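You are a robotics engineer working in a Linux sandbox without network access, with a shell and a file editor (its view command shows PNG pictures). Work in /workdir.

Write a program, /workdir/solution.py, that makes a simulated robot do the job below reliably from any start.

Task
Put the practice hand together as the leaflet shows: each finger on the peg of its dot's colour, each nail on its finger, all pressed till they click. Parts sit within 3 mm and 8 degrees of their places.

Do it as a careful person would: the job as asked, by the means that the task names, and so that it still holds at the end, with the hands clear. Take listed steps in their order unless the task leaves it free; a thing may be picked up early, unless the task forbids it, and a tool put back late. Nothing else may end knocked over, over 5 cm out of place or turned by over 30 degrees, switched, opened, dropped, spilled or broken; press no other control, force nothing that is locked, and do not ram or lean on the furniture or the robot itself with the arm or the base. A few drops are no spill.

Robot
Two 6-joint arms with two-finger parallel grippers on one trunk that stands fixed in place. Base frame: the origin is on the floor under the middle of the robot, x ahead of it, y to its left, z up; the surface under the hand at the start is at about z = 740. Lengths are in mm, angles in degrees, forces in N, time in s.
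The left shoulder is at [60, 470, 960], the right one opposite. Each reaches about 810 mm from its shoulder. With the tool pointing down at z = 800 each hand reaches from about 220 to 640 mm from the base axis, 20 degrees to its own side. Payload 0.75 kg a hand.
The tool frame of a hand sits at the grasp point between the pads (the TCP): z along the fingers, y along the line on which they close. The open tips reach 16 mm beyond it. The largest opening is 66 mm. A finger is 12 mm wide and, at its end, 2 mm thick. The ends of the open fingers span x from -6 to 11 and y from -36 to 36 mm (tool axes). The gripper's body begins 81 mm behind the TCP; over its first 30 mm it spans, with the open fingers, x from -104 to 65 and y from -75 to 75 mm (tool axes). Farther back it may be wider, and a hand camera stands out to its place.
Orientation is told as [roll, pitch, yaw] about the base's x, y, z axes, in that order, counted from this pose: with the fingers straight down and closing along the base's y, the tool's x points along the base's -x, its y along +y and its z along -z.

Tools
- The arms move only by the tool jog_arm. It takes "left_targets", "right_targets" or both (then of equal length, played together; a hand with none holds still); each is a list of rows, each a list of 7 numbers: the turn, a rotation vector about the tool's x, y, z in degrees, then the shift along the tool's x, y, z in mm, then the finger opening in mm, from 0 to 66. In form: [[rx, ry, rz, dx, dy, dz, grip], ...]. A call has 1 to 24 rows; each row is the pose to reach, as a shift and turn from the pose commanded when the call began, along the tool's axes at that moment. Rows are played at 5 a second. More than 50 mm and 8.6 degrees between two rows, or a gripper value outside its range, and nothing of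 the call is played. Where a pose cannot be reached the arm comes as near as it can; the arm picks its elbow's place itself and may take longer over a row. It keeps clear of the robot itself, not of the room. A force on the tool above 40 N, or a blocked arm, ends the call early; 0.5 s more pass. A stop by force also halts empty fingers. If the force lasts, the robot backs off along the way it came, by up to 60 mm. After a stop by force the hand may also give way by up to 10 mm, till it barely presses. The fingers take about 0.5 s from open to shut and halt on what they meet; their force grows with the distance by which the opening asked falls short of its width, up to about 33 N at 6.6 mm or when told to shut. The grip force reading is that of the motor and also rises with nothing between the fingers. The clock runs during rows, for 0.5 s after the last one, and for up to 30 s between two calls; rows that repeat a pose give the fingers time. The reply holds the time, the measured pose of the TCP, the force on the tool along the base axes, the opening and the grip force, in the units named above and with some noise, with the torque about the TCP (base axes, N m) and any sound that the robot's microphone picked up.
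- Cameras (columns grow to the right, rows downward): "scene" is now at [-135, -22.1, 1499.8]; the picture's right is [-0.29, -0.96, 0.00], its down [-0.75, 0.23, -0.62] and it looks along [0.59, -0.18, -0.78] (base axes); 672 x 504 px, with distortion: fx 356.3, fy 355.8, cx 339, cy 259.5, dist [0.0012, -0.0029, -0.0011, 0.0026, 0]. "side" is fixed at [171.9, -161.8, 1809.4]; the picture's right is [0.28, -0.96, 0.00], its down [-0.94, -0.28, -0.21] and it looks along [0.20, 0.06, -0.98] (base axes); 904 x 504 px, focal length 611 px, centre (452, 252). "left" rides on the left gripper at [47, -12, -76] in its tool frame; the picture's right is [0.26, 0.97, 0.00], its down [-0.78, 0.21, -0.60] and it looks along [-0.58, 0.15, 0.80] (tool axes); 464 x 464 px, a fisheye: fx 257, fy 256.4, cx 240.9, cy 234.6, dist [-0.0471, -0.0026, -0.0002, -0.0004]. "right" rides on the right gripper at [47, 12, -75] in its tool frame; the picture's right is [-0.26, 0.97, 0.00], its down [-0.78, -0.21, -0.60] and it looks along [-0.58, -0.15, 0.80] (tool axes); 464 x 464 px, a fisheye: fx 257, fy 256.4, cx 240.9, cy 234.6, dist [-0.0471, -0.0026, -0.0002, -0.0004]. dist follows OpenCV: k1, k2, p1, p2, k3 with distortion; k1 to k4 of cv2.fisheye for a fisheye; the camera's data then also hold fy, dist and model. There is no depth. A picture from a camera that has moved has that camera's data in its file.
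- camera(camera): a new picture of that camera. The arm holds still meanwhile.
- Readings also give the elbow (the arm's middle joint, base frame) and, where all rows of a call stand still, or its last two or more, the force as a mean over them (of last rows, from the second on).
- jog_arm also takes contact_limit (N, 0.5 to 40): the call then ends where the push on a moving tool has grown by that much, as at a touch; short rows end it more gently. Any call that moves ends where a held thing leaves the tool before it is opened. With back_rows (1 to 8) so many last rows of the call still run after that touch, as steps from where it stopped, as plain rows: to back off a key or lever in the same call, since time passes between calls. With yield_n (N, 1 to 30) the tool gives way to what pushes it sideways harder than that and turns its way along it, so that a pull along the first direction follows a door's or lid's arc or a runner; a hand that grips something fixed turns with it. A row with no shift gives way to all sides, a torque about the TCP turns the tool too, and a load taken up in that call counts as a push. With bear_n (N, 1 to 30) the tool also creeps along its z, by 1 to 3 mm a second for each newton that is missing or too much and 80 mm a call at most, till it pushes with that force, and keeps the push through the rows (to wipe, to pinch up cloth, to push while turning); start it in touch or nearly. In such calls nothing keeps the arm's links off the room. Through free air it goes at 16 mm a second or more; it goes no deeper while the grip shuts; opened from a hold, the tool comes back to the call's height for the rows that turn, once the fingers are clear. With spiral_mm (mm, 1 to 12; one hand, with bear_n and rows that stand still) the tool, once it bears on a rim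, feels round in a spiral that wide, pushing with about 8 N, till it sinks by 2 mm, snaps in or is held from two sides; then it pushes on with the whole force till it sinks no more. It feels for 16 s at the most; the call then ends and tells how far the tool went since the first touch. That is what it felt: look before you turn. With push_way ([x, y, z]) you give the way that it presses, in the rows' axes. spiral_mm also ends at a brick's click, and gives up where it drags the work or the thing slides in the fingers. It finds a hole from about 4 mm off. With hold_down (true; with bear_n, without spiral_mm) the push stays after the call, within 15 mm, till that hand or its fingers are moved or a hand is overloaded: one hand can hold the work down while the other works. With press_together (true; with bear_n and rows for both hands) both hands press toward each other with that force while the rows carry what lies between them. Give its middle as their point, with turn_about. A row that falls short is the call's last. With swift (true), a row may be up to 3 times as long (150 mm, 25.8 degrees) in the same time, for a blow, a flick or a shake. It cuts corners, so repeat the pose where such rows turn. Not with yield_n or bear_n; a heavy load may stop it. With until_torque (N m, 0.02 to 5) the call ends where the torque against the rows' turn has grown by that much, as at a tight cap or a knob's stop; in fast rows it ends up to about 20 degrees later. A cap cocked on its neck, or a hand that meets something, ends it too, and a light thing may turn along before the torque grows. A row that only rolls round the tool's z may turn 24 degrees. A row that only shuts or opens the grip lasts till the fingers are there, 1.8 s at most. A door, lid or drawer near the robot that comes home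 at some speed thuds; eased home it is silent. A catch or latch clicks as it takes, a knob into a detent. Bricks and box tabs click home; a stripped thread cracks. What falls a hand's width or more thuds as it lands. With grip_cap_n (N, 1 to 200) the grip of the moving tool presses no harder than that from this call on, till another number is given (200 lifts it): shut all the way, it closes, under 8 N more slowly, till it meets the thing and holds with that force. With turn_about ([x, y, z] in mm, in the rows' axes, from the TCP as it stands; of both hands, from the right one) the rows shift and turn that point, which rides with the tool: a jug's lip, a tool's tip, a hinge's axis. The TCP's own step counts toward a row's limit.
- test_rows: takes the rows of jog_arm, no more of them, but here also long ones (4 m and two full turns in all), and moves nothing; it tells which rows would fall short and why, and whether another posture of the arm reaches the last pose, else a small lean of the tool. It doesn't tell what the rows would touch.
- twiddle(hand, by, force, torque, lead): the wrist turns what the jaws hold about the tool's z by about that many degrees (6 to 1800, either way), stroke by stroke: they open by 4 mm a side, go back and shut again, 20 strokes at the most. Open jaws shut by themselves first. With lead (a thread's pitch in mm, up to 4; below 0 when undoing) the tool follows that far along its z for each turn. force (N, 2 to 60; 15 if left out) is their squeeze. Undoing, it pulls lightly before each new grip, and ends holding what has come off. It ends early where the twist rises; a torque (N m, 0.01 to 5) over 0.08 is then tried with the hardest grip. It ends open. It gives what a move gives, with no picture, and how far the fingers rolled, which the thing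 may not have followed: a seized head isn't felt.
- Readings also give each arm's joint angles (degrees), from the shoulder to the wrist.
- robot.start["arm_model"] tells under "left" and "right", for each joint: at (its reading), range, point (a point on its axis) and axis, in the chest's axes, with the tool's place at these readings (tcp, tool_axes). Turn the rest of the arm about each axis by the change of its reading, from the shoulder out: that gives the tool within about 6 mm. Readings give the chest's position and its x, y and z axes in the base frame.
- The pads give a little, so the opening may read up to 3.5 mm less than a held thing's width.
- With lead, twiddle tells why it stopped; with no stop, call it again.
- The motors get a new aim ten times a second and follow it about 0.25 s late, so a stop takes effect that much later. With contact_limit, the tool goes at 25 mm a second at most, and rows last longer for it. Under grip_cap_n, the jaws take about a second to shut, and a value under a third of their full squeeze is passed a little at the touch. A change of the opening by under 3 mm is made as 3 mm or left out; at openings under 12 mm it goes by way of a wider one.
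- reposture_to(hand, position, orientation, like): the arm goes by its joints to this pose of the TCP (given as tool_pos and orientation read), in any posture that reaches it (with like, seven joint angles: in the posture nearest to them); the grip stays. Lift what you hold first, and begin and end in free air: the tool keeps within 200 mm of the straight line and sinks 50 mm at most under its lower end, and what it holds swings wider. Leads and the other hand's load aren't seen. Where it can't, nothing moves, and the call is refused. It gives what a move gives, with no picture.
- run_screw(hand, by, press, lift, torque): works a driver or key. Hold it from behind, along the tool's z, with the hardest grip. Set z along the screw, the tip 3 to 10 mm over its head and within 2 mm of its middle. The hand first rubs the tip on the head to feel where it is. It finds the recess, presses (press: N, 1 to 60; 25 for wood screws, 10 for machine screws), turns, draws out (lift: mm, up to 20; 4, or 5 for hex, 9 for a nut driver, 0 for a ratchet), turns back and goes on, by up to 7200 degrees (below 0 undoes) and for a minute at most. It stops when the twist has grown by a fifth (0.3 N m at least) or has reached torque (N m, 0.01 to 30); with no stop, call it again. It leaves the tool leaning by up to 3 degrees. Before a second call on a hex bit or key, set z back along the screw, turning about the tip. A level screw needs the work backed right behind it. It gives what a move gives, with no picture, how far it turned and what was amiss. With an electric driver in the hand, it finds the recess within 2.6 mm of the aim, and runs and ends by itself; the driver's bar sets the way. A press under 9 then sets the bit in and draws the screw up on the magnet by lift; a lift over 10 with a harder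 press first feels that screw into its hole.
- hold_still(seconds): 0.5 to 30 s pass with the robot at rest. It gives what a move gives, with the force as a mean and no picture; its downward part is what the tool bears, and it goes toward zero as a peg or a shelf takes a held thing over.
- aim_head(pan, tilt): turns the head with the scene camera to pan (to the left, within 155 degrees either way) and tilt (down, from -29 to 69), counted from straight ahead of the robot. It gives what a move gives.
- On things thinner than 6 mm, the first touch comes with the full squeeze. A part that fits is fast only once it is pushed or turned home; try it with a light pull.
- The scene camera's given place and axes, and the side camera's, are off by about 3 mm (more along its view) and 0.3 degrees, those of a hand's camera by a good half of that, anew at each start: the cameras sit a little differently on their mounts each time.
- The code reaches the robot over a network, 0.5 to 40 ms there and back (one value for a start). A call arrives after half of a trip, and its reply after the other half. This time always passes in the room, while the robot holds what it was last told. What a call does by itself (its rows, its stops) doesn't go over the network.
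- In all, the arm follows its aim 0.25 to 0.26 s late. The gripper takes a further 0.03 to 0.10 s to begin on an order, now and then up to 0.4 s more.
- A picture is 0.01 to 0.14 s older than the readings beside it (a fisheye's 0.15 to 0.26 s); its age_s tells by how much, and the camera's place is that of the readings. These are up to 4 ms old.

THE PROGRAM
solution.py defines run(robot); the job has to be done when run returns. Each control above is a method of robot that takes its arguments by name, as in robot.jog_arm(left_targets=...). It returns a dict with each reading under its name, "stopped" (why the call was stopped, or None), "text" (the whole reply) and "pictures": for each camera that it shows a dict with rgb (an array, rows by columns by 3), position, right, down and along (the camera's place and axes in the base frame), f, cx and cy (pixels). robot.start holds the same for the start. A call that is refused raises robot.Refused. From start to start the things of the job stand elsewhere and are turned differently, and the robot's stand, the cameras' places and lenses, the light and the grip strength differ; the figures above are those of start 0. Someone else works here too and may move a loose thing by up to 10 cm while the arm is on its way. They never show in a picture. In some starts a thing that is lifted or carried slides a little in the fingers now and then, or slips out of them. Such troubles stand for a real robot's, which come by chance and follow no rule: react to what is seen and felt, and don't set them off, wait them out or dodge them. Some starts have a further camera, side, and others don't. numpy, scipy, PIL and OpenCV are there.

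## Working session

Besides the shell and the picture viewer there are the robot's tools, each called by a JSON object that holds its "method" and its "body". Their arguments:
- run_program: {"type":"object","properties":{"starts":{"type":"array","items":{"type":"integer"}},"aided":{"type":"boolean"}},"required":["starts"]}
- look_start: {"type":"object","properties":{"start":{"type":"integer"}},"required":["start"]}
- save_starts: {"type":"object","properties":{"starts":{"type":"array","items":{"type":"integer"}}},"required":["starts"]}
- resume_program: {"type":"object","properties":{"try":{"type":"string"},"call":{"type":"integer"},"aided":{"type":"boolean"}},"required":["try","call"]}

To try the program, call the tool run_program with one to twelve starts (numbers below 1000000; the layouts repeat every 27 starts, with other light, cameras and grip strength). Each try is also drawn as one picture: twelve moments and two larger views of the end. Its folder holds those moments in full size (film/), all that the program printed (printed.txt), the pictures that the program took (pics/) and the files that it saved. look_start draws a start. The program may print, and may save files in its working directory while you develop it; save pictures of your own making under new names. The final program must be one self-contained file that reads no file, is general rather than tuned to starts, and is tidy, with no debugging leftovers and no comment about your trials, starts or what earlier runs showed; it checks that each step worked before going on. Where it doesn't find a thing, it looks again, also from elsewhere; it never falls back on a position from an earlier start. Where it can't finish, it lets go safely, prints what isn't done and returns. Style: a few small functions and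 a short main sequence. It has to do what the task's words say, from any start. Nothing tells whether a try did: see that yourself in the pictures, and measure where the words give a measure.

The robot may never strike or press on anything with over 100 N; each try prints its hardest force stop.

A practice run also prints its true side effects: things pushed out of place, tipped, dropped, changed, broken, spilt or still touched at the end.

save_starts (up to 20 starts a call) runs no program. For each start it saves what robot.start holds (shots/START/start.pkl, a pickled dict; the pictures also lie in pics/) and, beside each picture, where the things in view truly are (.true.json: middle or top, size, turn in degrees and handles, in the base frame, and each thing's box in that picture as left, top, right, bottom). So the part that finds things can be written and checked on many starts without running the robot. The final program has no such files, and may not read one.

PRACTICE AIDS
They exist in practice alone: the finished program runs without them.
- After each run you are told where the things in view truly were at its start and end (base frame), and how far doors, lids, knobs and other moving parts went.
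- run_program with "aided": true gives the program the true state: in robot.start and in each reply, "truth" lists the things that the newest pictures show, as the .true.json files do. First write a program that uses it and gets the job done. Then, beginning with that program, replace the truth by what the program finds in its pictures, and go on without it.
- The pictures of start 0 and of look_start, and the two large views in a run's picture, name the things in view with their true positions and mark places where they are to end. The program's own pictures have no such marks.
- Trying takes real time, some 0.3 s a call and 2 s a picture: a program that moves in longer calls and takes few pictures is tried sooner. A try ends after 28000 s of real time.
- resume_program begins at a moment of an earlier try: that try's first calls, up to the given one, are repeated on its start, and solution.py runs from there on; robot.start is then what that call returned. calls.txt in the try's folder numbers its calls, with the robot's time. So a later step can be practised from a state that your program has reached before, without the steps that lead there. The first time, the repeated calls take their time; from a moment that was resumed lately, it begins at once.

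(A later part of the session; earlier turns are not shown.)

```bash
cd /workdir && cat e_bench.py f_look.py c_arm.py
```

```text
# --------------------------------------------------------------- the bench

CRUISE = TABLE + 85


class Bench:
    """The two arms, and what is known of the things on the table."""

    def __init__(self, robot):
        self.link = Link(robot)
        self.right, self.left = Arm(self.link, "right"), Arm(self.link, "left")
        self.base = self.holder = self.leaflet = None  # their poses
        self.overview = None  # the newest picture of the whole table
        self.rack = None  # the order of the nails on the holder
        self.loose = []  # spots where fingers lie
        self.last_seen = {}  # where each part was when it was last seen, laid down or lost
        self.mounted = {}  # the pose on the base of each part that is fitted
        self.attempt, self.random = 0, np.random.default_rng(0)
        self.right.find_jaws()
        self.left.find_jaws()

    def chance(self):
        """A little noise for choices, so that one that has failed is not made again and again."""
        return self.random.uniform(0, .4 * self.attempt)

    def survey(self):
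        """Find everything roughly with the head's camera, the arms out of its way."""
        self.park(self.left)
        self.park(self.right)
        for pan, tilt in ((-15, 52), (-30, 46), (0, 58), (-22, 54)):
            self.link.call("aim_head", pan=pan, tilt=tilt)
            view = self.link.picture("scene")
            flat = flatten(view, relief([]) + 9)
            skin = grown(coloured_like("ring", flat).astype(np.uint8), 4) > 0
            flat /= np.median(flat[60:240, 200:550].mean(2))
            self.leaflet = leaflet_foot(flat.mean(2))
            flat[(self.depth_behind_leaflet(GRID) > 0) | (GRID[..., 0] < 180)] = 1
            plate = rectangle(-np.clip(flat.mean(2), .4, .9), 250, 250)[1]
            base, share = view.fit(self.hand(), plate @ twist(z=PLATE), (6, 6, .1, .1, .1, 3), (3, 2, 2))
            flat[skin | (grown(relief(moved(BASE, base)), 4) > TABLE)] = 1
            contrast, strip = rectangle(np.clip(2 * flat.max(2) - flat.min(2), .6, 1.6), 52, 210)
            if share > .6 and contrast > .19:
                self.base, self.holder, self.overview = level(base), strip @ twist(z=29), view
                self.loose = self.spots_like("ring", view)
                return
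        raise Trouble("the hand's base or the nail holder is not to be seen")

    def depth_behind_leaflet(self, points):
        """How far some points lie behind the leaflet's foot; below zero in front of it."""
        if self.leaflet is None:
            return np.full(points.shape[:-1], -np.inf)
        local = (points[..., :2] - self.leaflet[:2, 3]) @ self.leaflet[:2, :2]
        return np.where(np.abs(local[..., 1]) < 300 + local[..., 0].clip(0), local[..., 0], -np.inf)

    def hand(self):
        """The shape of the base with the parts that are on it by now."""
        return BASE + [piece for name, pose in self.mounted.items()
                       for piece in moved(SHAPES[name], pose, 1 + (name in NAILS))]

    def seat(self, name):
        """Where a part belongs; a nail's place follows its finger, which has some play on its peg."""
        if name in FINGERS:
            return self.base @ SEATS[name]
        finger = NAILS[name][0]
        return self.base @ self.mounted.get(finger, SEATS[finger]) @ seat_on_finger(name)

    def nail_holder(self, rack):
        return holder_shape([None if name in self.mounted or name in self.last_seen else name for name in rack])

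    def standing(self):
        """The shapes of the hand and of the nail holder, where they stand."""
        return moved(self.hand(), level(self.base)) + moved(self.nail_holder(self.rack or NAILS), self.holder)

    def room(self, but=(np.inf, np.inf)):
        """The relief of all that is on the table, but for the finger that lies at a given point."""
        fingers = [Piece([place(spot, oblong(47, 12, 19, 8))]) for spot in self.loose if norm(spot[:2, 3] - but) > 22]
        leaflet = TABLE + np.clip(2.75 * (self.depth_behind_leaflet(GRID) + 15), 0, 290)
        return np.maximum(relief(self.standing() + fingers), leaflet)

    def spots_like(self, name, view):
        """Where a picture shows something of a part's colour and size, the clearest first."""
        floor = cv2.medianBlur(relief(self.standing()), 5)
        heights = floor + seen_at(name)
        mask = coloured_like(name, flatten(view, heights)) & (self.depth_behind_leaflet(GRID) < 0)
        if name in FINGERS:
            mask[mask] = ~view.covers(self.standing()[1:], np.dstack([GRID, heights])[mask], 6)
        spots = oblongs(mask, *np.ptp(corners_of(SHAPES[name]), axis=0)[:2], .25 if name in FINGERS else .12)
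        return [twist(z=floor[cells(spot[:2, 3])]) @ spot for spot in spots]

    def aloft(self, arm, pose):
        """A pose near this one where the hand has room to turn, whatever it holds."""
        pose = twist(z=max(0, CRUISE + 90 * (1 + pose[2, 2]) - pose[2, 3])) @ pose
        if pose[2, 3] < 900:
            pose[0, 3] = max(pose[0, 3], 262)
        depth = self.depth_behind_leaflet(pose[:3, 3])
        if depth > -80:
            pose[:3, 3] -= self.leaflet[:3, 0] * (depth + 80)
        return arm.drawn_in(pose)

    def travel(self, arm, goal):
        """Go to a pose over the top of everything."""
        ends = [(pose, self.aloft(arm, pose)) for pose in (arm.pose, goal)]
        arm.move(goal, last=2, via=[above for pose, above in ends if norm(above - pose) > 3])

    def park(self, arm):
        spot = twist(230, arm.shoulder[1] * 1.55, 1040) @ DOWN
        if norm(arm.pose[:3, 3] - spot[:3, 3]) > 40:
            self.travel(arm, spot)

    def use(self, arm):
        """Get an arm ready for work, the other one out of its way."""
        self.park(self.left if arm is self.right else self.right)
        if not arm.calibrated:
            self.calibrate(arm)
        return arm

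    def lookout(self, arm, target, height=120, swing=0, back=80):
        """A pose in reach from which the hand camera sees a point on the table."""
        spot = target[:2] - twist(rz=swing)[:2, :2] @ unit(target[:2] - arm.shoulder[:2]) * back
        spot = self.aloft(arm, twist(*spot, TABLE + height) @ DOWN)[:3, 3]
        return twist(*spot, rz=np.degrees(np.arctan2(*(target[:2] - spot[:2])[::-1]))) @ DOWN

    def look_at(self, spot, *stance):
        """A close picture of a spot, by the hand that can get there."""
        arm = self.use(self.right if norm(spot - self.right.shoulder[:2]) < 680 else self.left)
        arm.grip = 66
        self.travel(arm, self.lookout(arm, spot, *stance))
        return arm.look()

    def calibrate(self, arm):
        """Find the errors of an arm's joint readings by looking at the base from several sides."""
        seen, prior = [], np.r_[np.zeros(6), self.base[:2, 3], heading(self.base)]

        def base_of(x):
            return twist(*x[6:8], TABLE + PLATE, rz=x[8])

        def misfit(x):
            misses = [untwist(inv(base_of(x)) @ arm.forward(q + x[:6]) @ arm.mount @ base) for q, base in seen]
            return np.r_[(x - prior) / (1, 1, 1, 4, 4, 4, 4, 4, 1), np.ravel(misses / np.repeat([.5, .15], 3))]

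        x = prior
        for height, swing, lean in ((130, -25, twist()), (90, 15, twist(rz=15)), (90, -80, twist(rz=-15)),
                                    (90, -25, twist(ry=12))):
            self.travel(arm, arm.drawn_in(self.lookout(arm, self.base[:3, 3], height, swing, 65) @ lean))
            view = arm.look()
            guess = view.search(self.hand(), base_of(x), 12 if seen else 39, (-8, -4, 0, 4, 8), 3)
            found, share = view.fit(self.hand(), guess, (10, 10, 10, 4, 4, 6), (14, 10, 8, 5, 3, 2, 2))
            if share < .65:
                raise Trouble("the base is not where it was")
            seen.append((arm.q, inv(view.pose) @ found))
            best = least_squares(misfit, x, loss="soft_l1")
            x = best.x
            arm.offset = x[:6]
        if np.abs(best.fun[9:]).max() > 8:
            raise Trouble("the views of the base do not agree")
        arm.calibrated, self.base = True, base_of(x)


# ------------------------------------------------------- looking for the parts

SWEEP = [np.array((x, y)) for x in (330, 180, 480, 620) for y in range(280, -760, -130)]


def middle_of(name, pose):
    return place(pose, corners_of(SHAPES[name]).mean(0))[:2]


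def settled(pose):
    """A fitted pose, made level and set on the table or the plate if it is nearly so."""
    floor = TABLE + PLATE * (pose[2, 3] > TABLE + PLATE / 2)
    return level(twist(z=floor - pose[2, 3]) @ pose) if tilt(pose) < 6 and abs(floor - pose[2, 3]) < 4 else pose


def read_dot(bench, view, spot):
    """The name and pose of the finger that lies face up at a spot, or None twice."""
    found = [(45, None, None)]
    for name, turn in itertools.product((name for name in FINGERS if name not in bench.mounted), (0, 180)):
        pose, share = view.fit(SHAPES[name], spot @ twist(rz=turn) @ lying(name), (6, 6, 2, .3, .3, 8), (8, 6, 4, 2, 2))
        if share > .72 and view.shows(FINGERS[name][4], place(pose, DOT)):
            found.append((view.agreement(SHAPES[name], pose).sum(), name, level(pose)))
    return max(found, key=first)[1:]


def weigh(view, name, rest, guess):
    """Fit a part that lies in a given way: how well that agrees with the picture, the way, and the spot."""
    shape = moved(loose_shape(name), rest)
    doubt = (6, 6, 4, 12, 5, 8) if name in FINGERS else (5, 5, 2, 3, 3, 12)
    spot = view.fit(shape, guess, doubt, (8, 6, 4, 2, 2))[0]
    return (view.agreement(shape, spot) - .3).sum(), rest, spot


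def weigh_all(view, name, spot):
    """The best fits of a part at a spot, of all the ways that it can lie and be turned."""
    ray, fits = view.pose[:3, 3] - spot[:3, 3], []
    for rest, turn in itertools.product(rests(name), range(0, 360, 180 if name in FINGERS else 45)):
        height = place(rest, corners_of(SHAPES[name]).mean(0))[2] - seen_at(name)
        fits.append(weigh(view, name, rest, twist(*ray[:2] * height / ray[2]) @ spot @ twist(rz=turn)))
    return sorted(fits, key=first, reverse=True)[:16]


def examine(bench, name, fits, swing):
    """Take a second look at a fallen part from another side; its pose, or None if it is not the part."""
    view = bench.look_at(fits[0][2][:2, 3], 85, swing + (45 if swing < 30 else -45), 40)
    with contextlib.suppress(Trouble):
        find_hand(bench, view, 8)
    if name in FINGERS:
        view.hiding += bench.standing()[1:]
    found = []
    for before, rest, spot in fits:
        score, _, spot = weigh(view, name, rest, spot)
        on_a_corner = abs(np.sin(np.radians(2 * bank(spot @ rest)))) * (name in FINGERS)
        found.append(((before + score) * (1 - on_a_corner / 4), settled(spot) @ rest))
    score, pose = max(found, key=first)
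    if name in NAILS:
        return pose if score > 20 else None
    return pose if score > 40 and (tilt(pose) > 25 or view.shows(FINGERS[name][4], place(pose, DOT))) else None


def likely_spots(bench, name):
    """Where to look for a part first: where it was last, then at what the head's camera saw."""
    spots = [spot[:2, 3] for spot in bench.spots_like(name, bench.overview)[:8]]
    if name in bench.last_seen:
        last = bench.last_seen[name]
        spots = sorted(spots, key=lambda spot: norm(spot - last))
        return spots if spots and norm(spots[0] - last) < 40 else [last] + spots
    return sorted(spots, key=lambda spot: any(norm(spot - other) < 25 for other in bench.last_seen.values()))


def scan(bench, name, targets, swing):
    """Look at some spots from close by till a part is found, however it lies; its pose, or None."""
    done = []
    while targets and len(done) < 50:
        target, *targets = targets
        if any(norm(target - spot) < 15 for spot in done) or bench.depth_behind_leaflet(target) > 20:
            continue
        done.append(target)
        view = bench.look_at(target, 120, swing)
        if name in FINGERS:
            view.hiding += bench.standing()[1:]
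        for spot in sorted(bench.spots_like(name, view), key=lambda spot: norm(spot[:2, 3] - target))[:8]:
            away = norm(spot[:2, 3] - target)
            if away > 170:
                break
            found, pose = read_dot(bench, view, spot) if name in FINGERS else (None, None)
            if found is None:
                fits = weigh_all(view, name, spot)
                if fits[0][0] < (8 if name in FINGERS else 5):
                    continue
                if away > 35:
                    targets.insert(len(targets) * (name in FINGERS), spot[:2, 3])
                else:
                    found, pose = name, examine(bench, name, fits, swing)
            if pose is not None:
                bench.last_seen[found] = middle_of(found, pose)
                done.append(bench.last_seen[found])
                if found == name:
                    return pose
    return None


def locate(bench, name):
    """Find a loose part: at the likely spots, there again from other sides, then all over the table."""
    spots = likely_spots(bench, name)
    for targets, swing in ((spots, 0), (spots[:2], 65), (spots[:2], -65), (SWEEP, 0)):
        pose = scan(bench, name, targets, swing + (0, -25, 25)[bench.attempt % 3])
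        if pose is not None:
            return pose
    raise Trouble("it is not to be seen")


def refit(view, name, pose, span):
    """Correct a loose part's pose from a close view; it keeps its attitude unless another fits much better."""
    attitude = inv(level(pose)) @ pose
    shape = moved(loose_shape(name), attitude)
    kept, share = view.fit(shape, view.search(shape, level(pose), span, (-4, 0, 4)), (5, 5, 2, .3, .3, 5))
    tilted, tilted_share = view.fit(shape, kept, (5, 5, 8, 4, 8, 5), (10, 6, 4, 3, 2, 2))
    if max(share, tilted_share) < .42:
        raise Trouble("it is not where it was")
    return (tilted if name in FINGERS and tilted_share > share + .15 else level(kept)) @ attitude


def find_holder(bench, view, span=0):
    """Correct the holder's pose from a close view, and learn the order of the nails on it."""
    holder, rack = bench.holder, bench.rack
    if span:
        holder = view.search(holder_shape(())[:1], holder, span, (-4, 0, 4), 2)
    if rack is None:
        seen = [view.colours(place(holder @ post, NAIL_TOP)) for post in POSTS]
        mismatch, rack = min((sum(colours[name] for colours, name in zip(seen, rack)), rack)
                             for rack in itertools.permutations(NAILS))
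        if mismatch > 1.1:
            raise Trouble("the nails do not show on the holder")
    shape = bench.nail_holder(rack)
    holder, share = view.fit(shape, view.search(shape, holder, 4, (-2, 0, 2), 1), (5, 5, 4 if span else 1, .3, .3, 3))
    if share < .6:
        raise Trouble("the nail holder is not where it was")
    bench.holder, bench.rack = level(holder), rack


def find_hand(bench, view, span=0):
    """Correct the base's pose from a close view."""
    hand, base = bench.hand(), bench.base
    if span:
        base = view.fit(hand, view.search(hand, base, span, (-3, 0, 3), 2), (5, 5, 4, .3, .3, 3), (8, 6, 4, 3))[0]
    base, share = view.fit(hand, level(base), (2, 2, 2, .2, .2, .6))
    if share < .6:
        raise Trouble("the base is not where it was")
    bench.base = base


def find_play(bench, view, finger):
    """Note how far a finger is turned on its peg."""
    peg = twist(-ROOT_TO_PEG)
    pose, share = view.fit(moved(SHAPES[finger], inv(peg)), bench.base @ bench.mounted[finger] @ peg,
                           (.3, .3, .1, .1, .1, 1.5), (6, 4, 3, 2))
    if share > .55:
        slot = place(inv(bench.seat(finger) @ peg) @ pose, (ROOT_TO_PEG + TIP_TO_SLOT - FINGERS[finger][0], 0, 0))
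        bench.mounted[finger] = SEATS[finger] @ peg @ twist(rz=np.degrees(slot[1] / slot[0])) @ inv(peg)


# ------------------------------------------------------------------ moving

class Link:
    """The robot's controls. It counts the parts heard to click in, less those heard to come loose."""

    def __init__(self, robot):
        self.robot, self.start, self.clicks = robot, robot.start, 0

    def call(self, control, **arguments):
        """Use a control and listen; its reply."""
        try:
            reply = getattr(self.robot, control)(**arguments)
        except self.robot.Refused as refusal:
            raise Trouble("refused: %s" % refusal)
        sounds = " ".join(line for line in reply["text"].splitlines() if line.startswith("heard"))
        self.clicks += sounds.count("snap") - sounds.count("pop")
        return reply

    def picture(self, camera):
        return View(self.call("camera", camera=camera)["pictures"][camera])


class Arm:
    """One arm: its kinematics, the errors of its joint readings and the slack of its joints."""

    JOINTS = [0, 1, 3, 4, 5, 6]  # the readings of the joints that move
    STIFFNESS = np.array([260, 260, 315, 85, 85, 85]) * 1000 * np.radians(1) ** 2  # N mm for a degree squared

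    def __init__(self, link, name):
        self.link, self.name = link, name
        start, model = link.start, link.start["arm_model"][name]
        chest = frame(start["chest axes"], start["chest position"])
        self.zero = np.array(model["at"])[self.JOINTS]
        self.limits = np.array(model["range"])[self.JOINTS].T
        self.points = place(chest, model["point"])[self.JOINTS]
        self.axes = unit(np.array(model["axis"])[self.JOINTS] @ chest[:3, :3].T)
        self.home = chest @ frame(model["tool_axes"], model["tcp"])
        self.shoulder = self.points[1]
        self.read(start)
        self.aim, self.grip = self.q, 66.0
        self.mount = inv(self.forward(self.q)) @ View(start["pictures"][name]).pose
        self.offset, self.trim, self.slack = np.zeros(6), np.zeros(6), np.array([.13, .1, .03, .13, .2, .13])
        self.hold = None  # the pose of a held part in the tool frame
        self.calibrated = False
        self.relax()

    def forward(self, q, slopes=False):
        """The tool's pose at these joint angles; with slopes, also how it changes with each."""
        pose, points, axes = np.eye(4), [], []
        for point, axis, angle in zip(self.points, self.axes, q - self.zero):
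            points.append(place(pose, point))
            axes.append(pose[:3, :3] @ axis)
            turn = twist(*point, *axis * angle)
            turn[:3, 3] = place(turn, -point)
            pose = pose @ turn
        pose = pose @ self.home
        if slopes:
            return pose, np.c_[np.radians(np.cross(axes, pose[:3, 3] - points)), axes].T
        return pose

    def solve(self, goal, q=None):
        """Joint angles for a pose; without a first guess, those of the elbow-up posture."""
        if q is None:
            wrist = place(goal, (0, 0, -200)) - self.shoulder
            bearing = np.degrees(np.arctan2(wrist[1], wrist[0])) * self.axes[0, 2]
            q = np.array([bearing, 20, 80, 0, 80, wrap(bearing - heading(goal @ DOWN) * self.axes[0, 2])])
        scale = np.array([1, 1, 1, 3.5, 3.5, 3.5])
        for _ in range(40):
            pose, slope = self.forward(q, True)
            error = np.r_[goal[:3, 3] - pose[:3, 3], untwist(goal @ inv(pose))[3:]] * scale
            if norm(error) < 1e-3:
                break
            slope = slope * scale[:, None]
            step = np.linalg.solve(slope.T @ slope + 1e-3 * np.eye(6), slope.T @ error)
            q = q + step * min(1, 20 / np.abs(step).max())
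        return q

    def read(self, reply):
        self.reply = reply
        pose = twist(*reply[self.name + "_tool_pos"])
        pose[:3, :3] = Rotation.from_euler("xyz", reply[self.name + "_orientation"], degrees=True).as_matrix()
        self.q = self.solve(pose @ DOWN, np.array(reply[self.name + "_joint angles"])[self.JOINTS])
        self.width = reply[self.name + "_gripper_width"]
        self.force = np.array(reply[self.name + "_force"])

    @property
    def pose(self):
        """Where the tool truly is."""
        return self.forward(self.q + self.offset)

    def play(self, aims, rest=1):
        """Send the motors through these joint angles, the tool going straight from one to the next."""
        path, last = [], self.aim
        for aim in aims:
            a, b = self.forward(last)[:3, 3], self.forward(aim)[:3, 3]
            turn = max(norm(self.forward(q, True)[1][3:] @ (aim - last)) for q in np.linspace(last, aim, 3))
            count = int(max(norm(b - a) / 46, turn / 8)) + 1
            for share in np.arange(1, count + 1) / count:
                path.append(self.forward(last + (aim - last) * share))
                path[-1][:3, 3] = a + (b - a) * share
            last = aim
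        path += path[-1:] * rest
        for k in range(0, len(path), 24):
            poses, origin = path[k:k + 24], inv(self.forward(self.aim))
            if not self.jog([np.roll(untwist(origin @ pose), 3) for pose in poses]):
                return False
            self.aim = self.solve(poses[-1], self.q)
        return True

    def jog(self, rows, **options):
        """Play rows; whether they ran to their end."""
        targets = [[*map(float, row), float(self.grip)] for row in rows]
        self.read(self.link.call("jog_arm", **{self.name + "_targets": targets}, **options))
        stopped = self.reply["stopped"]
        if stopped or options:
            self.aim = self.q
            self.relax()
        if self.hold is not None and self.width < 3:
            self.hold = None
            raise Slip(self.pose[:2, 3])
        return not stopped

    def stretch(self, pose):
        """The distance from the shoulder to the wrist."""
        return norm(pose[..., :3, 3] - 200 * pose[..., :3, 2] - self.shoulder, axis=-1)

    def reaches(self, pose, spare=0):
        """Whether a pose lies comfortably inside the arm's range, with so much to spare."""
        if not 200 + spare < self.stretch(pose) < STRETCH:
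            return False
        q = self.solve(pose)
        leeway = np.minimum(q - self.limits[0], self.limits[1] - q) - spare
        return (norm(untwist(inv(pose) @ self.forward(q))) < .1 and q[4] > 20 and abs(q[3]) < 70
                and (leeway > (5, 3, 5, 10, 10, 15)).all())

    def drawn_in(self, pose):
        """A pose, brought nearer to the shoulder if it is out of reach."""
        out = place(pose, (0, 0, -200)) - self.shoulder
        excess = max(0, norm(out[:2]) - np.sqrt(STRETCH ** 2 - out[2] ** 2))
        return twist(*-unit(out[:2]) * excess) @ pose

    def joints_for(self, goal):
        """The joint readings at which the tool truly has this pose."""
        near = norm(untwist(inv(self.pose) @ goal)[3:]) < 20 and norm(self.pose[:3, 3] - goal[:3, 3]) < 100
        q = self.solve(goal, self.q + self.offset if near else None)
        if norm(untwist(inv(goal) @ self.forward(q))) > .1 or q[2] < 8:
            raise Trouble("a pose is out of reach")
        return q - self.offset

    def bearing(self, q, force):
        """The turn of each motor's aim that adds an upward force at the tool."""
        return self.forward(q, True)[1][2] * force / self.STIFFNESS

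    def lead(self, q, way=0):
        """How far the motors have to aim beyond the joints to bear the arm, and to move each joint a given way."""
        sag = self.bearing(q, 10.6) * (1, 1, 1, .3, .3, .3)
        return sag + self.trim + way * (self.slack + .62 * np.abs(sag))

    def move(self, goal, pace=99.0, last=1.0, via=(), touching=False):
        """Go straight to a pose, taking up the joints' slack first; pace and last step in degrees a row."""
        stations = [self.q] + [self.joints_for(pose) for pose in via]
        start, q = stations[-1], self.joints_for(goal)
        way = np.clip((q - start) / .1, -1, 1)
        aims = [station + self.lead(station) for station in stations[1:] for _ in range(2)]
        taut = start + self.lead(start, way)
        aims += list(np.linspace(aims[-1] if via else self.aim, taut, 4 if pace < 2 else 2)[1:])
        total = left = np.abs(q - start).max() + 1e-6
        while left > 0:
            left = max(0, left - min(pace, max(last, .45 * left)))
            station = q - (q - start) * left / total
            aims.append(station + self.lead(station, way))
        if not self.play(aims):
            raise Trouble("the %s arm met something" % self.name)
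        if last < 1 and not touching:
            self.learn(np.clip(q - self.q, -1.5, 1.5) * (np.abs(q - start) > .1), way)

    def learn(self, short, way):
        """Adjust the motors' lead to how far the joints fell short; the more briskly, the farther that is."""
        fine, most = short.clip(-.5, .5), np.array([1, 1.3, 1, 3, 2, 3])
        self.trim = np.clip(self.trim + .2 * fine + .6 * (short - fine), -most, most)
        self.slack = np.clip(self.slack + .15 * way * fine, -.2, .5)

    def creep(self, goal, within=.5):
        """Move slowly, again and again, till the jaws' tips are where they should be; how far off they stay."""
        for allowance in (1, 1, 1, 1, 1.5, 2, 2, 2.5, 2.5, 3, 3, 3, None):
            miss = norm((place(self.pose, (0, 0, TIP_Z)) - place(goal, (0, 0, TIP_Z))) * (1, 1, .6))
            if not allowance or miss < within * allowance and norm(untwist(inv(goal) @ self.pose)[3:]) < 1:
                return miss
            self.move(goal, .6, .12)

    def press(self, forces, due=np.inf):
        """Push straight down, harder and harder, till the count of clicks that is due is reached."""
        start = self.aim
        for force in forces:
            steady = self.play([start + self.bearing(self.q, less - force) for less in (3, 0)], 2)
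            if self.link.clicks >= due or not steady:
                break
        self.play([self.q + self.lead(self.q)])

    def feel(self):
        """Bear down lightly and feel round for a hole."""
        self.jog(np.zeros((3, 6)), bear_n=7, spiral_mm=3)

    def relax(self):
        """Aim the motors at where the arm is."""
        aim = self.q + self.lead(self.q)
        pose = self.forward(aim) @ DOWN
        turn = Rotation.from_matrix(pose[:3, :3]).as_euler("xyz", degrees=True)
        self.read(self.link.call("reposture_to", hand=self.name, position=pose[:3, 3].tolist(),
                                 orientation=turn.tolist(), like=list(self.reply[self.name + "_joint angles"])))
        self.aim = aim

    def rise(self, height):
        self.move(twist(z=height) @ self.pose, .6, .2, touching=True)

    def open(self, width):
        self.grip = width
        if not self.jog(np.zeros((4, 6))):
            raise Trouble("the jaws met something")

    def look(self):
        """A picture from this hand's camera."""
        view = self.link.picture(self.name)
        view.pose = self.pose @ self.mount
        view.hiding = moved(jaw_shape(self.width), self.pose)
        return view

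    def find_jaws(self):
        """Correct the camera's place on the hand by where its picture shows the jaws."""
        view = self.look()
        view.hiding = []
        tool, share = view.fit(jaw_shape(self.width, -GREY), self.pose, (2, 2, 2, .1, .1, .1), (14, 10, 6, 3, 2))
        if share > .5:
            self.mount = inv(tool) @ view.pose
```

```bash
cd /workdir && cat a_geo.py b_see.py
```

```text
"""Put the practice hand together: five fingers on their pegs, then five nails.

The head's camera finds things roughly; their exact poses come from fitting
their outlines to the hand cameras' pictures. The right hand fits every part.
A part that is out of its reach, or does not lie face up, is first laid down
anew. A part counts as done when it is seen in its seat and has been heard to
click. Poses are 4 x 4 matrices, lengths mm, angles degrees, forces N.
"""
import collections
import contextlib
import functools
import itertools

import cv2
import numpy as np
from numpy.linalg import inv, norm
from scipy.optimize import least_squares
from scipy.spatial.transform import Rotation

TABLE = 740.0
PLATE = 14.0  # the top of the base's plate, over the table
PAD_X, TIP_Z = 3.3, 16.3  # the middle of the jaws' tips, in the tool frame
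STRETCH = 585  # the farthest that a wrist works from its shoulder
UP = np.array([0, 0, 1.0])
DOWN = np.diag([-1.0, 1.0, -1.0, 1.0])  # the tool, pointing straight down


class Trouble(Exception):
    """A step did not work."""


class Slip(Trouble):
    """A held part was lost over a point of the table."""

    def __init__(self, where):
        super().__init__("it slipped out of the jaws")
        self.where = where


# ---------------------------------------------------------------- geometry

def twist(x=0, y=0, z=0, rx=0, ry=0, rz=0):
    """The pose with this shift and this rotation vector."""
    pose = np.eye(4)
    pose[:3, :3] = cv2.Rodrigues(np.radians([rx, ry, rz]))[0]
    pose[:3, 3] = x, y, z
    return pose


def untwist(pose):
    return np.r_[pose[:3, 3], Rotation.from_matrix(pose[:3, :3]).as_rotvec(degrees=True)]


def place(pose, points):
    """Points carried by a pose, or by each of a stack of poses."""
    origin = pose[:3, 3] if pose.ndim == 2 else pose[:, None, :3, 3]
    return np.asarray(points, float) @ pose[..., :3, :3].swapaxes(-1, -2) + origin


def frame(axes, origin):
    pose = np.eye(4)
    u, _, v = np.linalg.svd(np.array(axes, float).T)
    pose[:3, :3], pose[:3, 3] = u @ v, origin
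    return pose


def level(pose):
    return twist(*pose[:3, 3], rz=heading(pose))


def unit(v):
    return v / np.maximum(norm(v, axis=-1, keepdims=True), 1e-12)


def heading(pose):
    return np.degrees(np.arctan2(pose[1, 0], pose[0, 0]))


def tilt(pose):
    return np.degrees(np.arccos(np.clip(pose[2, 2], -1, 1)))


def bank(pose):
    """How far a thing is rolled about its length."""
    return np.degrees(np.arctan2(pose[2, 1], pose[2, 2]))


def wrap(angle):
    return (angle + 180) % 360 - 180


def first(row):
    return row[0]


# ------------------------------------------------------------------ shapes

GREY, SKIN = np.ones(3) / 3, np.array([1, 0, -1.0])

# each of red, green and blue over their mean
COLOURS = {"white": (1.03, 1, .97), "yellow": (1.55, 1.22, .22), "green": (.62, 1.53, .85), "blue": (.5, .85, 1.65),
           "orange": (1.85, .82, .33), "pink": (1.36, .72, .91), "red": (1.93, .47, .59), "teal": (.33, 1.3, 1.36),
           "purple": (1, .6, 1.4), "skin": (1.3, .95, .74), "shade": (1.51, .92, .57)}
# length, half widths (root, nail bed, tip), seat on the plate (x, y, turn), peg colour, dot colour, its contrast
FINGERS = {
    "thumb": (63.0, (10.37, 9.46, 9.08), (31.0, 54.85, -58.4), GREY, "white", (-.7, 0, 1)),
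    "index": (76.8, (9.07, 8.16, 7.67), (-16.33, 24.3, -20.2), (.5, .5, -1), "yellow", (0, .7, -1)),
    "middle": (88.7, (9.11, 8.22, 7.69), (-21.18, 1.7, -3.8), (-.7, 1, -.3), "green", (-1, .6, 0)),
    "ring": (81.9, (8.84, 8.0, 7.47), (-19.42, -21.4, 11.9), (-1, 0, 1), "blue", (-1, 0, .7)),
    "little": (66.8, (7.94, 7.25, 6.57), (-11.57, -43.05, 28.1), (1, -.4, -.6), "orange", (.7, -.6, -.6)),
}
# its finger, half width, contrast
NAILS = {
    "white": ("middle", 8.0, (-1, .8, 2)),
    "pink": ("index", 8.0, (.4, -1.4, 1)),
    "red": ("thumb", 9.27, (1, -.7, -.5)),
    "teal": ("little", 6.76, (-1, .5, .5)),
    "purple": ("ring", 7.56, (.2, -1.3, 1.1)),
}
ROOT_TO_PEG, TIP_TO_SLOT, BED, TAB = 14.45, 12.1, 11.57, 6.3
DOT, NAIL_TOP = (-10.6, 0, 17.0), (-6, 0, 4)


class Piece:
    """A convex body, or a flat mark that faces one way.

    Its edge is sought where `colour` falls off; it hides pieces of no higher layer.
    """

    def __init__(self, corners, colour=None, layer=1.0, face=(0, 0, 0)):
        self.corners = np.vstack(corners).astype(float)
        self.colour = None if colour is None else np.array(colour, np.float32)
        self.layer, self.face = layer, np.array(face)

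    def moved(self, pose, lift=0):
        return Piece([place(pose, self.corners)], self.colour, self.layer + lift, pose[:3, :3] @ self.face)

    def shows_to(self, eye):
        return not self.face.any() or unit(eye - self.corners[0]) @ self.face > .25


def at_height(outline, z):
    return np.c_[outline, np.full(len(outline), z)]


def across(x, section):
    """An outline in y and z, set at a given x."""
    return np.c_[np.zeros(len(section)) + x, section]


def oblong(a, b, z, radius=0):
    """A level rectangle with half sides a and b and rounded corners."""
    t = np.linspace(0, np.pi / 2, 6 if radius else 1)
    corner = np.c_[a - radius + radius * np.cos(t), b - radius + radius * np.sin(t)]
    return at_height(np.vstack([corner * s for s in itertools.product((1, -1), repeat=2)]), z)


def oval(a, b, power=2):
    """An outline with half axes a and b; the higher the power, the squarer."""
    t = np.arange(32) * np.pi / 16
    circle = np.c_[np.cos(t), np.sin(t)]
    return np.sign(circle) * np.abs(circle) ** (2 / power) * (a, b)


def seat_on_base(name):
    if name in NAILS:
        return seat_on_base(NAILS[name][0]) @ seat_on_finger(name)
    x, y, turn = FINGERS[name][2]
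    return twist(x, y, .9, rz=turn)


def seat_on_finger(name):
    return twist(TIP_TO_SLOT - FINGERS[NAILS[name][0]][0] - .45, 0, BED + .2)


def base_shape():
    """Origin: the middle of the plate's top; x towards the wrist."""
    palm = []
    # the palm's cross-sections: middle, half axes, and how they skew and bow along x
    for x, y, z, a, b, skew, bow in [
            (-19.2, -6.5, 7.8, 39.1, 5.1, 1.1, 9.8), (-9.8, -8.7, 8.0, 42.1, 13.5, 2.5, 2.6),
            (-7.8, -8.9, 8.1, 42.4, 17.2, 2.6, 3.6), (16.0, -8.2, 8.9, 44.7, 19.7, -1.0, -2.1),
            (40.4, -8.1, 10.1, 43.8, 21.1, 0.0, -4.9), (67.1, -6.7, 12.0, 39.5, 21.2, -1.5, -2.5),
            (91.1, -4.1, 14.1, 28.1, 20.4, 1.0, -0.3)]:
        u, v = oval(1, b, 3.36).T
        palm.append(np.c_[x - skew * u + bow * u * u, y + a * u, np.maximum(z + v, 0)])
    wrist = oval(29.0, 19.2, 2.62) + (-4.2, 17.5)
    stump = [place(twist(x, y, z, rz=turn), across(0, oval(a, b, 3.53))) for x, y, z, a, b, turn in
             [(32.9, 53.5, 8.8, 10.5, 8.3, -58), (52.7, 19.3, 13.8, 21.9, 11.2, -46.3)]]
    pegs = [Piece([oblong(10.43, 2.42, -.9), oblong(10.43, 2.42, 7)], FINGERS[name][3])
            .moved(seat_on_base(name) @ twist(-ROOT_TO_PEG)) for name in FINGERS]
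    return moved([Piece([oblong(125, 125, 0, 17.8), oblong(125, 125, -12, 17.8)], -GREY, 0),
                  Piece(palm, SKIN), Piece(stump, SKIN), Piece([across(75, wrist), across(116, wrist)], SKIN),
                  Piece([across(116, wrist * 1.04), across(124, wrist * 1.04)])], np.diag([.991] * 3 + [1])) + pegs


def finger_shape(name):
    """Origin: under the root; the tip lies towards -x."""
    length, (root, bed, tip), *_, dot = FINGERS[name]
    t = np.linspace(-np.pi / 2, np.pi / 2, 13)

    def ring(x, a, height, inset=0):
        return across(x, oval(a - inset, height / 2 - inset, 3.36) + (0, height / 2))

    def plan(k, z):
        end = np.c_[-length + tip * (.954 - (k - .046) * np.cos(t)), tip * k * np.sin(t)]
        return at_height(np.vstack([end, [(22 - length, bed * k), (22 - length, -bed * k)]]), z)

    return [Piece([ring(0, root, 17.68, 1.2), ring(-1.5, root, 17.68), ring(19.5 - length, bed, 15.1)], SKIN),
            Piece([plan(.6, 0), plan(.9, 1.5), plan(1, 5), plan(1, BED - 1.44), plan(.915, BED)], SKIN),
            Piece([at_height(oval(4.07, 4.07), 0) + DOT], dot, 1.5, UP),
            Piece([oblong(3.62, 1.73, BED) + (TIP_TO_SLOT - length, 0, 0)], -GREY, 1.5, UP),
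            Piece([oblong(11, 3.05, 0) - (15.3, 0, 0)], -GREY, 1.5, -UP)]


def nail_shape(name):
    """Origin: on the underside at the tab; x towards the finger's root."""
    _, half, colour = NAILS[name]
    shell = []
    # cross-sections: place, share of the full width, height
    for x, w, h in [(-19.2, .145, 2.19), (-18.4, .352, 3.35), (-16.1, .627, 4.19), (-11.6, .889, 4.17),
                    (-5.7, .997, 4.07), (.35, 1, 3.95), (5.35, .888, 3.48), (7.3, .676, 3.23), (8.1, .455, 1.96)]:
        shell += [across(x, oval(w * half, h - 1.54, 1.86)[:17] + (0, 1.54)), [(x, w * half, 0), (x, -w * half, 0)]]
    return [Piece(shell, colour)]


def jaw_shape(width, colour=None):
    """Both jaws, in the tool frame."""
    jaw = np.array([(-1.8, 0, 16.3), (8.4, .1, 16.3), (0, 2, 16.3), (8, 2.6, 16.3), (16.7, 10.3, -19),
                    (17.8, 23.8, -32.8), (-26.9, 7.1, -52.6), (1.4, 50.6, -60.7), (29.2, 23.1, -48.9),
                    (16.3, 44.6, -49.3), (-12.4, 8.4, -76.9), (1.6, 30.7, -77.1), (16.1, 38.4, -64.5),
                    (15.9, 10.4, -33.1)]) + (0, width / 2, 0)
    return [Piece([part * (1, side, 1)], colour, 9) for side in (1, -1) for part in (jaw[:8], jaw[6:])]


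@functools.lru_cache(99)
def gripper_points(opening):
    """Points all over the outside of the gripper and the wrist, in the tool frame."""
    jaws = [piece.corners for piece in jaw_shape(opening)[::2]]
    edges = [np.vstack(jaw[:4, None] + share * (jaw[4:] - jaw[:4, None]))
             for jaw in jaws for share in (.08, .17, .3, .6)]
    corners = np.array([(-104, 0), (-104, 45), (-40, 75), (40, 75), (65, 45), (65, 0)])
    body = np.vstack([*np.linspace(corners[:-1], corners[1:], 5, endpoint=False), corners[-1:]])
    half = np.vstack([at_height(body, -81), at_height(corners, -150), [(60, 24, -63)]])
    return np.vstack([*jaws, *edges, half, half * (1, -1, 1), at_height(oval(50, 50)[::4], -220)])


def moved(shape, pose, lift=0):
    return [piece.moved(pose, lift) for piece in shape]


def corners_of(shape):
    return np.vstack([piece.corners for piece in shape])


def loose_shape(name):
    """A part off its seat; a nail then shows its tab."""
    if name in FINGERS:
        return SHAPES[name]
    tab = [oblong(3.5, 1.6, 0), oblong(3.5, 1.6, -TAB)]
    shell = moved(SHAPES[name], np.diag([1.013] * 3 + [1]))
    return shell + [Piece(tab, GREY), Piece(tab, -shell[0].colour, 1.5, -UP)]


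def lying(name, roll=0, pitch=0):
    """A part's pose over the middle of the spot that it lies on."""
    pose, corners = twist(ry=pitch) @ twist(rx=roll), corners_of(SHAPES[name])
    middle = place(pose, (corners.min(0) + corners.max(0)) / 2)
    return twist(*-middle[:2], -place(pose, corners_of(loose_shape(name)))[:, 2].min()) @ pose


def rests(name):
    """The ways that a part can come to lie; it can be fitted from the first."""
    if name in FINGERS:
        return [lying(name, roll) for roll in (0, 45, -45, 90, -90)] + [lying(name, 180, -4)]
    lean = np.degrees(np.arctan2(TAB, NAILS[name][1] - 1.6))
    return [lying(name, *way) for way in ((0, -22), (lean, -6), (-lean, -6), (90, 0), (-90, 0), (180, 0))]


def holder_shape(rack):
    """The strip with its posts and the nails that are on them. Origin: on the middle post."""
    shape = [Piece([oblong(23.7, 104.6, -18.8)], GREY, 0), Piece([oblong(3, 110, -19) - (24, 0, 0)], None, 0)]
    for name, post in zip(rack, POSTS):
        top = nail_shape(name) if name else [Piece([oblong(3.6, 1.7, 0)], -GREY)]
        shape += moved([Piece([oblong(6, 4, -19), oblong(6, 4, 0)], None, .5)] + top, post)
    return shape


BASE = base_shape()
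SHAPES = {**{name: finger_shape(name) for name in FINGERS}, **{name: nail_shape(name) for name in NAILS}}
SEATS = {name: seat_on_base(name) for name in SHAPES}
POSTS = [twist(y=y) for y in range(-80, 81, 40)]


# ------------------------------------------------------------------ seeing

def rim(points):
    """The points of a convex body that make up its outline, in order."""
    rays = unit(points)
    axis = unit(rays.mean(0))
    for _ in range(20):
        widest = rays[(rays @ axis).argmin()]
        if widest @ axis > .1:
            break
        axis = unit(axis + .2 * widest)
    side = unit(np.cross(axis, (.3, .5, .1)))
    flat = points @ np.array([side, np.cross(axis, side)]).T / np.maximum(points @ axis, 1e-3)[:, None]
    return points[cv2.convexHull(flat.astype(np.float32), returnPoints=False)[:, 0]]


def cone(outline):
    """Inward normals of the planes through the camera and an outline's sides."""
    normals = unit(np.cross(outline, np.roll(outline, -1, 0)))
    return normals * np.sign((normals @ outline.mean(0)).sum())


class View:
    """A picture, the pose of its camera, and what is known to stand in its way."""

    def __init__(self, picture):
        self.pose = frame([picture[k] for k in ("right", "down", "along")], picture["position"])
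        self.focal = np.array([picture["f"], picture.get("fy", picture["f"])])
        self.centre = np.array([picture["cx"], picture["cy"]])
        self.dist = np.array(picture.get("dist", np.zeros(5)), float)
        self.fisheye = picture.get("model") == "fisheye"
        self.hiding = []
        image = picture["rgb"].astype(np.float32)
        image *= 135 / max(30, np.percentile(image[::4, ::4].mean(2), 88))
        some = image[::4, ::4].reshape(-1, 3)
        light = some.mean(1)
        grey = some[(light > 45) & (light < 220) & (np.ptp(some, axis=1) < .25 * light)]
        self.image = image / np.median(grey / grey.mean(1, keepdims=True), 0) if len(grey) > 50 else image

    def project(self, points):
        """Pixels of points given in the camera's frame."""
        k = self.dist
        if self.fisheye:
            r = norm(points[..., :2], axis=-1, keepdims=True) + 1e-12
            t = np.arctan2(r, points[..., 2:])
            flat = points[..., :2] / r * t * np.polyval([*k[3::-1], 1], t * t)
        else:
            flat = points[..., :2] / points[..., 2:]
            r = (flat * flat).sum(-1, keepdims=True)
            flat = flat * (np.polyval([k[4], k[1], k[0], 1], r) + 2 * flat @ k[[3, 2], None]) + r * k[[3, 2]]
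        return flat * self.focal + self.centre

    def pixels(self, points):
        return self.project(place(inv(self.pose), points))

    def look_up(self, pixels, image=None):
        image = self.image if image is None else image
        return cv2.remap(image, pixels.astype(np.float32), None, cv2.INTER_LINEAR)

    def colours(self, point):
        """How far the colour at a point is from each of those that are known."""
        rgb = np.median(self.look_up(self.pixels(point + at_height(oval(1.5, 1.5), 0))[None])[0], 0) + 1
        return {name: norm(rgb / rgb.mean() - colour) for name, colour in COLOURS.items()}

    def covers(self, shape, points, margin=0):
        """Which of these points lie within a shape's outline."""
        camera, covered = inv(self.pose), np.zeros(len(points), bool)
        for piece in moved(shape, camera):
            covered |= (place(camera, points) @ cone(rim(piece.corners)).T).min(1) > -margin
        return covered

    def shows(self, colour, point):
        """Whether a point is in plain view and has this colour."""
        distances = self.colours(point)
        return not self.covers(self.hiding, [point])[0] and min(distances, key=distances.get) == colour

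    def in_sight(self, points, pixels):
        size = self.image.shape[1::-1]
        ahead = unit(points)[..., 2] > (.5 if self.fisheye else .1)
        return ahead & (pixels > 4).all(-1) & (pixels < np.subtract(size, 5)).all(-1)

    def outline(self, shape, pose, gap=3.0):
        """Unhidden points on a shape's outline: own coordinates, pixels, outward normals, colours."""
        camera, eye = inv(self.pose), place(inv(pose), self.pose[:3, 3])
        shape = [piece for piece in shape if piece.shows_to(eye)]
        pieces = moved(shape, camera @ pose) + moved(self.hiding, camera)
        rims = [rim(piece.corners) for piece in pieces]
        cones = [cone(corners) for corners in rims]
        found = [(np.zeros((0, 3)), np.zeros((0, 2)), np.zeros((0, 2)), np.zeros((0, 3)))]
        for k, piece in enumerate(shape):
            if piece.colour is None:
                continue
            a, b = rims[k], np.roll(rims[k], -1, 0)
            arcs = np.arccos(np.clip((unit(a) * unit(b)).sum(1), -1, 1))
            ends = np.cumsum(arcs)
            count = max(8, int(ends[-1] * self.focal[0] / gap))
            along = (np.arange(count) + .5) * ends[-1] / count
            side = np.searchsorted(ends, along)
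            left = ends[side] - along
            near_a = np.sin(left) / norm(a[side], axis=1)
            near_b = np.sin(arcs[side] - left) / norm(b[side], axis=1)
            points = a[side] + (near_b / (near_a + near_b))[:, None] * (b - a)[side]
            rays, inward = unit(points), cones[k][side]
            pixels = self.project(points)
            normals = unit(self.project(rays + 1e-3 * np.cross(inward, rays)) - pixels)[:, ::-1] * (1, -1)
            normals *= np.sign(((self.project(rays - 1e-3 * inward) - pixels) * normals).sum(1))[:, None]
            seen = self.in_sight(points, pixels)
            for m, other in enumerate(pieces):
                if m != k and other.layer >= piece.layer:
                    seen &= (rays @ cones[m].T).min(1) < -(4 if other.layer > 8 else 2) / self.focal[0]
            found.append((place(inv(camera @ pose), points[seen]), pixels[seen], normals[seen],
                          np.tile(piece.colour, (seen.sum(), 1))))
        return [np.vstack(column) for column in zip(*found)]

    def edges(self, pixels, normals, colours, reach):
        """How far out along each normal the nearest clear edge lies, and whether there is one."""
        steps = np.arange(-reach - 1, reach + 1.01, .5)
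        line = pixels[:, None] + steps[:, None] * normals[:, None]
        sideways = normals[:, None, ::-1] * (-1, 1)
        value = (sum(self.look_up(line + k * sideways) for k in (-1, 0, 1)) * colours[:, None]).sum(2) / 3
        fall, steps = (value[:, :-4] + value[:, 1:-3] - value[:, 3:-1] - value[:, 4:]) / 3, steps[2:-2]
        rows = np.arange(len(fall))
        best = np.clip((fall * np.exp(-.5 * (steps / reach) ** 2)).argmax(1), 1, len(steps) - 2)
        for _ in range(2):
            best = np.clip(best + fall[rows[:, None], best[:, None] + (-1, 0, 1)].argmax(1) - 1, 1, len(steps) - 2)
        before, peak, after = (fall[rows, best + k] for k in (-1, 0, 1))
        finer = np.clip(.5 * (before - after) / np.minimum(before - 2 * peak + after, -1e-6), -1, 1)
        return steps[best] + .5 * finer, (peak >= np.maximum(before, after)) & (peak > 5)

    def fit(self, shape, guess, doubt, reaches=(6, 4, 3, 2, 2)):
        """The pose that lays a shape's outline on the picture, and the share of the outline that agrees.

        `doubt` tells how far the guess may be off along and about each axis, `reaches` how many pixels
        from the outline edges are sought in each round.
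        """
        pose, camera, firmness = guess, inv(self.pose), np.diag(1 / np.square(doubt))
        nudges = [twist(*row) for row in np.eye(6) * .01]
        for reach in reaches:
            points, pixels, normals, colours = self.outline(shape, pose)
            if len(points) < 12:
                return guess, 0.0
            offsets, clear = self.edges(pixels, normals, colours, reach)

            def misses(trial):
                return (((self.project(place(camera @ trial, points)) - pixels) * normals).sum(1) - offsets)[clear]

            for round_ in range(4):
                miss = misses(pose)
                slope = np.array([misses(pose @ nudge) - miss for nudge in nudges]) / .01
                weighted = slope / (1 + (miss / max(.4, reach / (3 + 2 * round_))) ** 2)
                pull = weighted @ miss + firmness @ untwist(inv(guess) @ pose)
                pose = pose @ twist(*-np.linalg.solve(weighted @ slope.T + firmness, pull))
        return pose, (np.abs(misses(pose)) < 1).sum() / len(points)

    def agreement(self, shape, pose):
        """For each point of a shape's outline, how closely it lies on an edge."""
        _, pixels, normals, colours = self.outline(shape, pose, 1.5)
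        if len(pixels) < 24:
            return np.zeros(1)
        offsets, clear = self.edges(pixels, normals, colours, 2)
        return np.exp(-(offsets / .45) ** 2) * clear

    def search(self, shape, guess, span, turns=(0,), step=1.5):
        """The best of a grid of level poses round a guess."""
        grid = np.arange(-span, span + .1, step)
        shifts = at_height(np.array(list(itertools.product(grid, grid))), 0)
        soft = cv2.GaussianBlur(self.image, (0, 0), 1.5)
        middle = corners_of(shape).mean(0)
        best = (-np.inf, guess)
        for turn in turns:
            pose = guess @ twist(*middle, rz=turn) @ twist(*-middle)
            points, _, normals, colours = self.outline(shape, pose, 7)
            if len(points):
                pixels = self.pixels(place(pose, points + shifts[:, None]))
                fall = self.look_up(pixels - 2.5 * normals, soft) - self.look_up(pixels + 2.5 * normals, soft)
                score = np.clip((fall * colours).sum(2), -10, 25).sum(1) / (len(points) + 10)
                if score.max() > best[0]:
                    best = score.max(), pose @ twist(*shifts[score.argmax()])
        return best[1]
```

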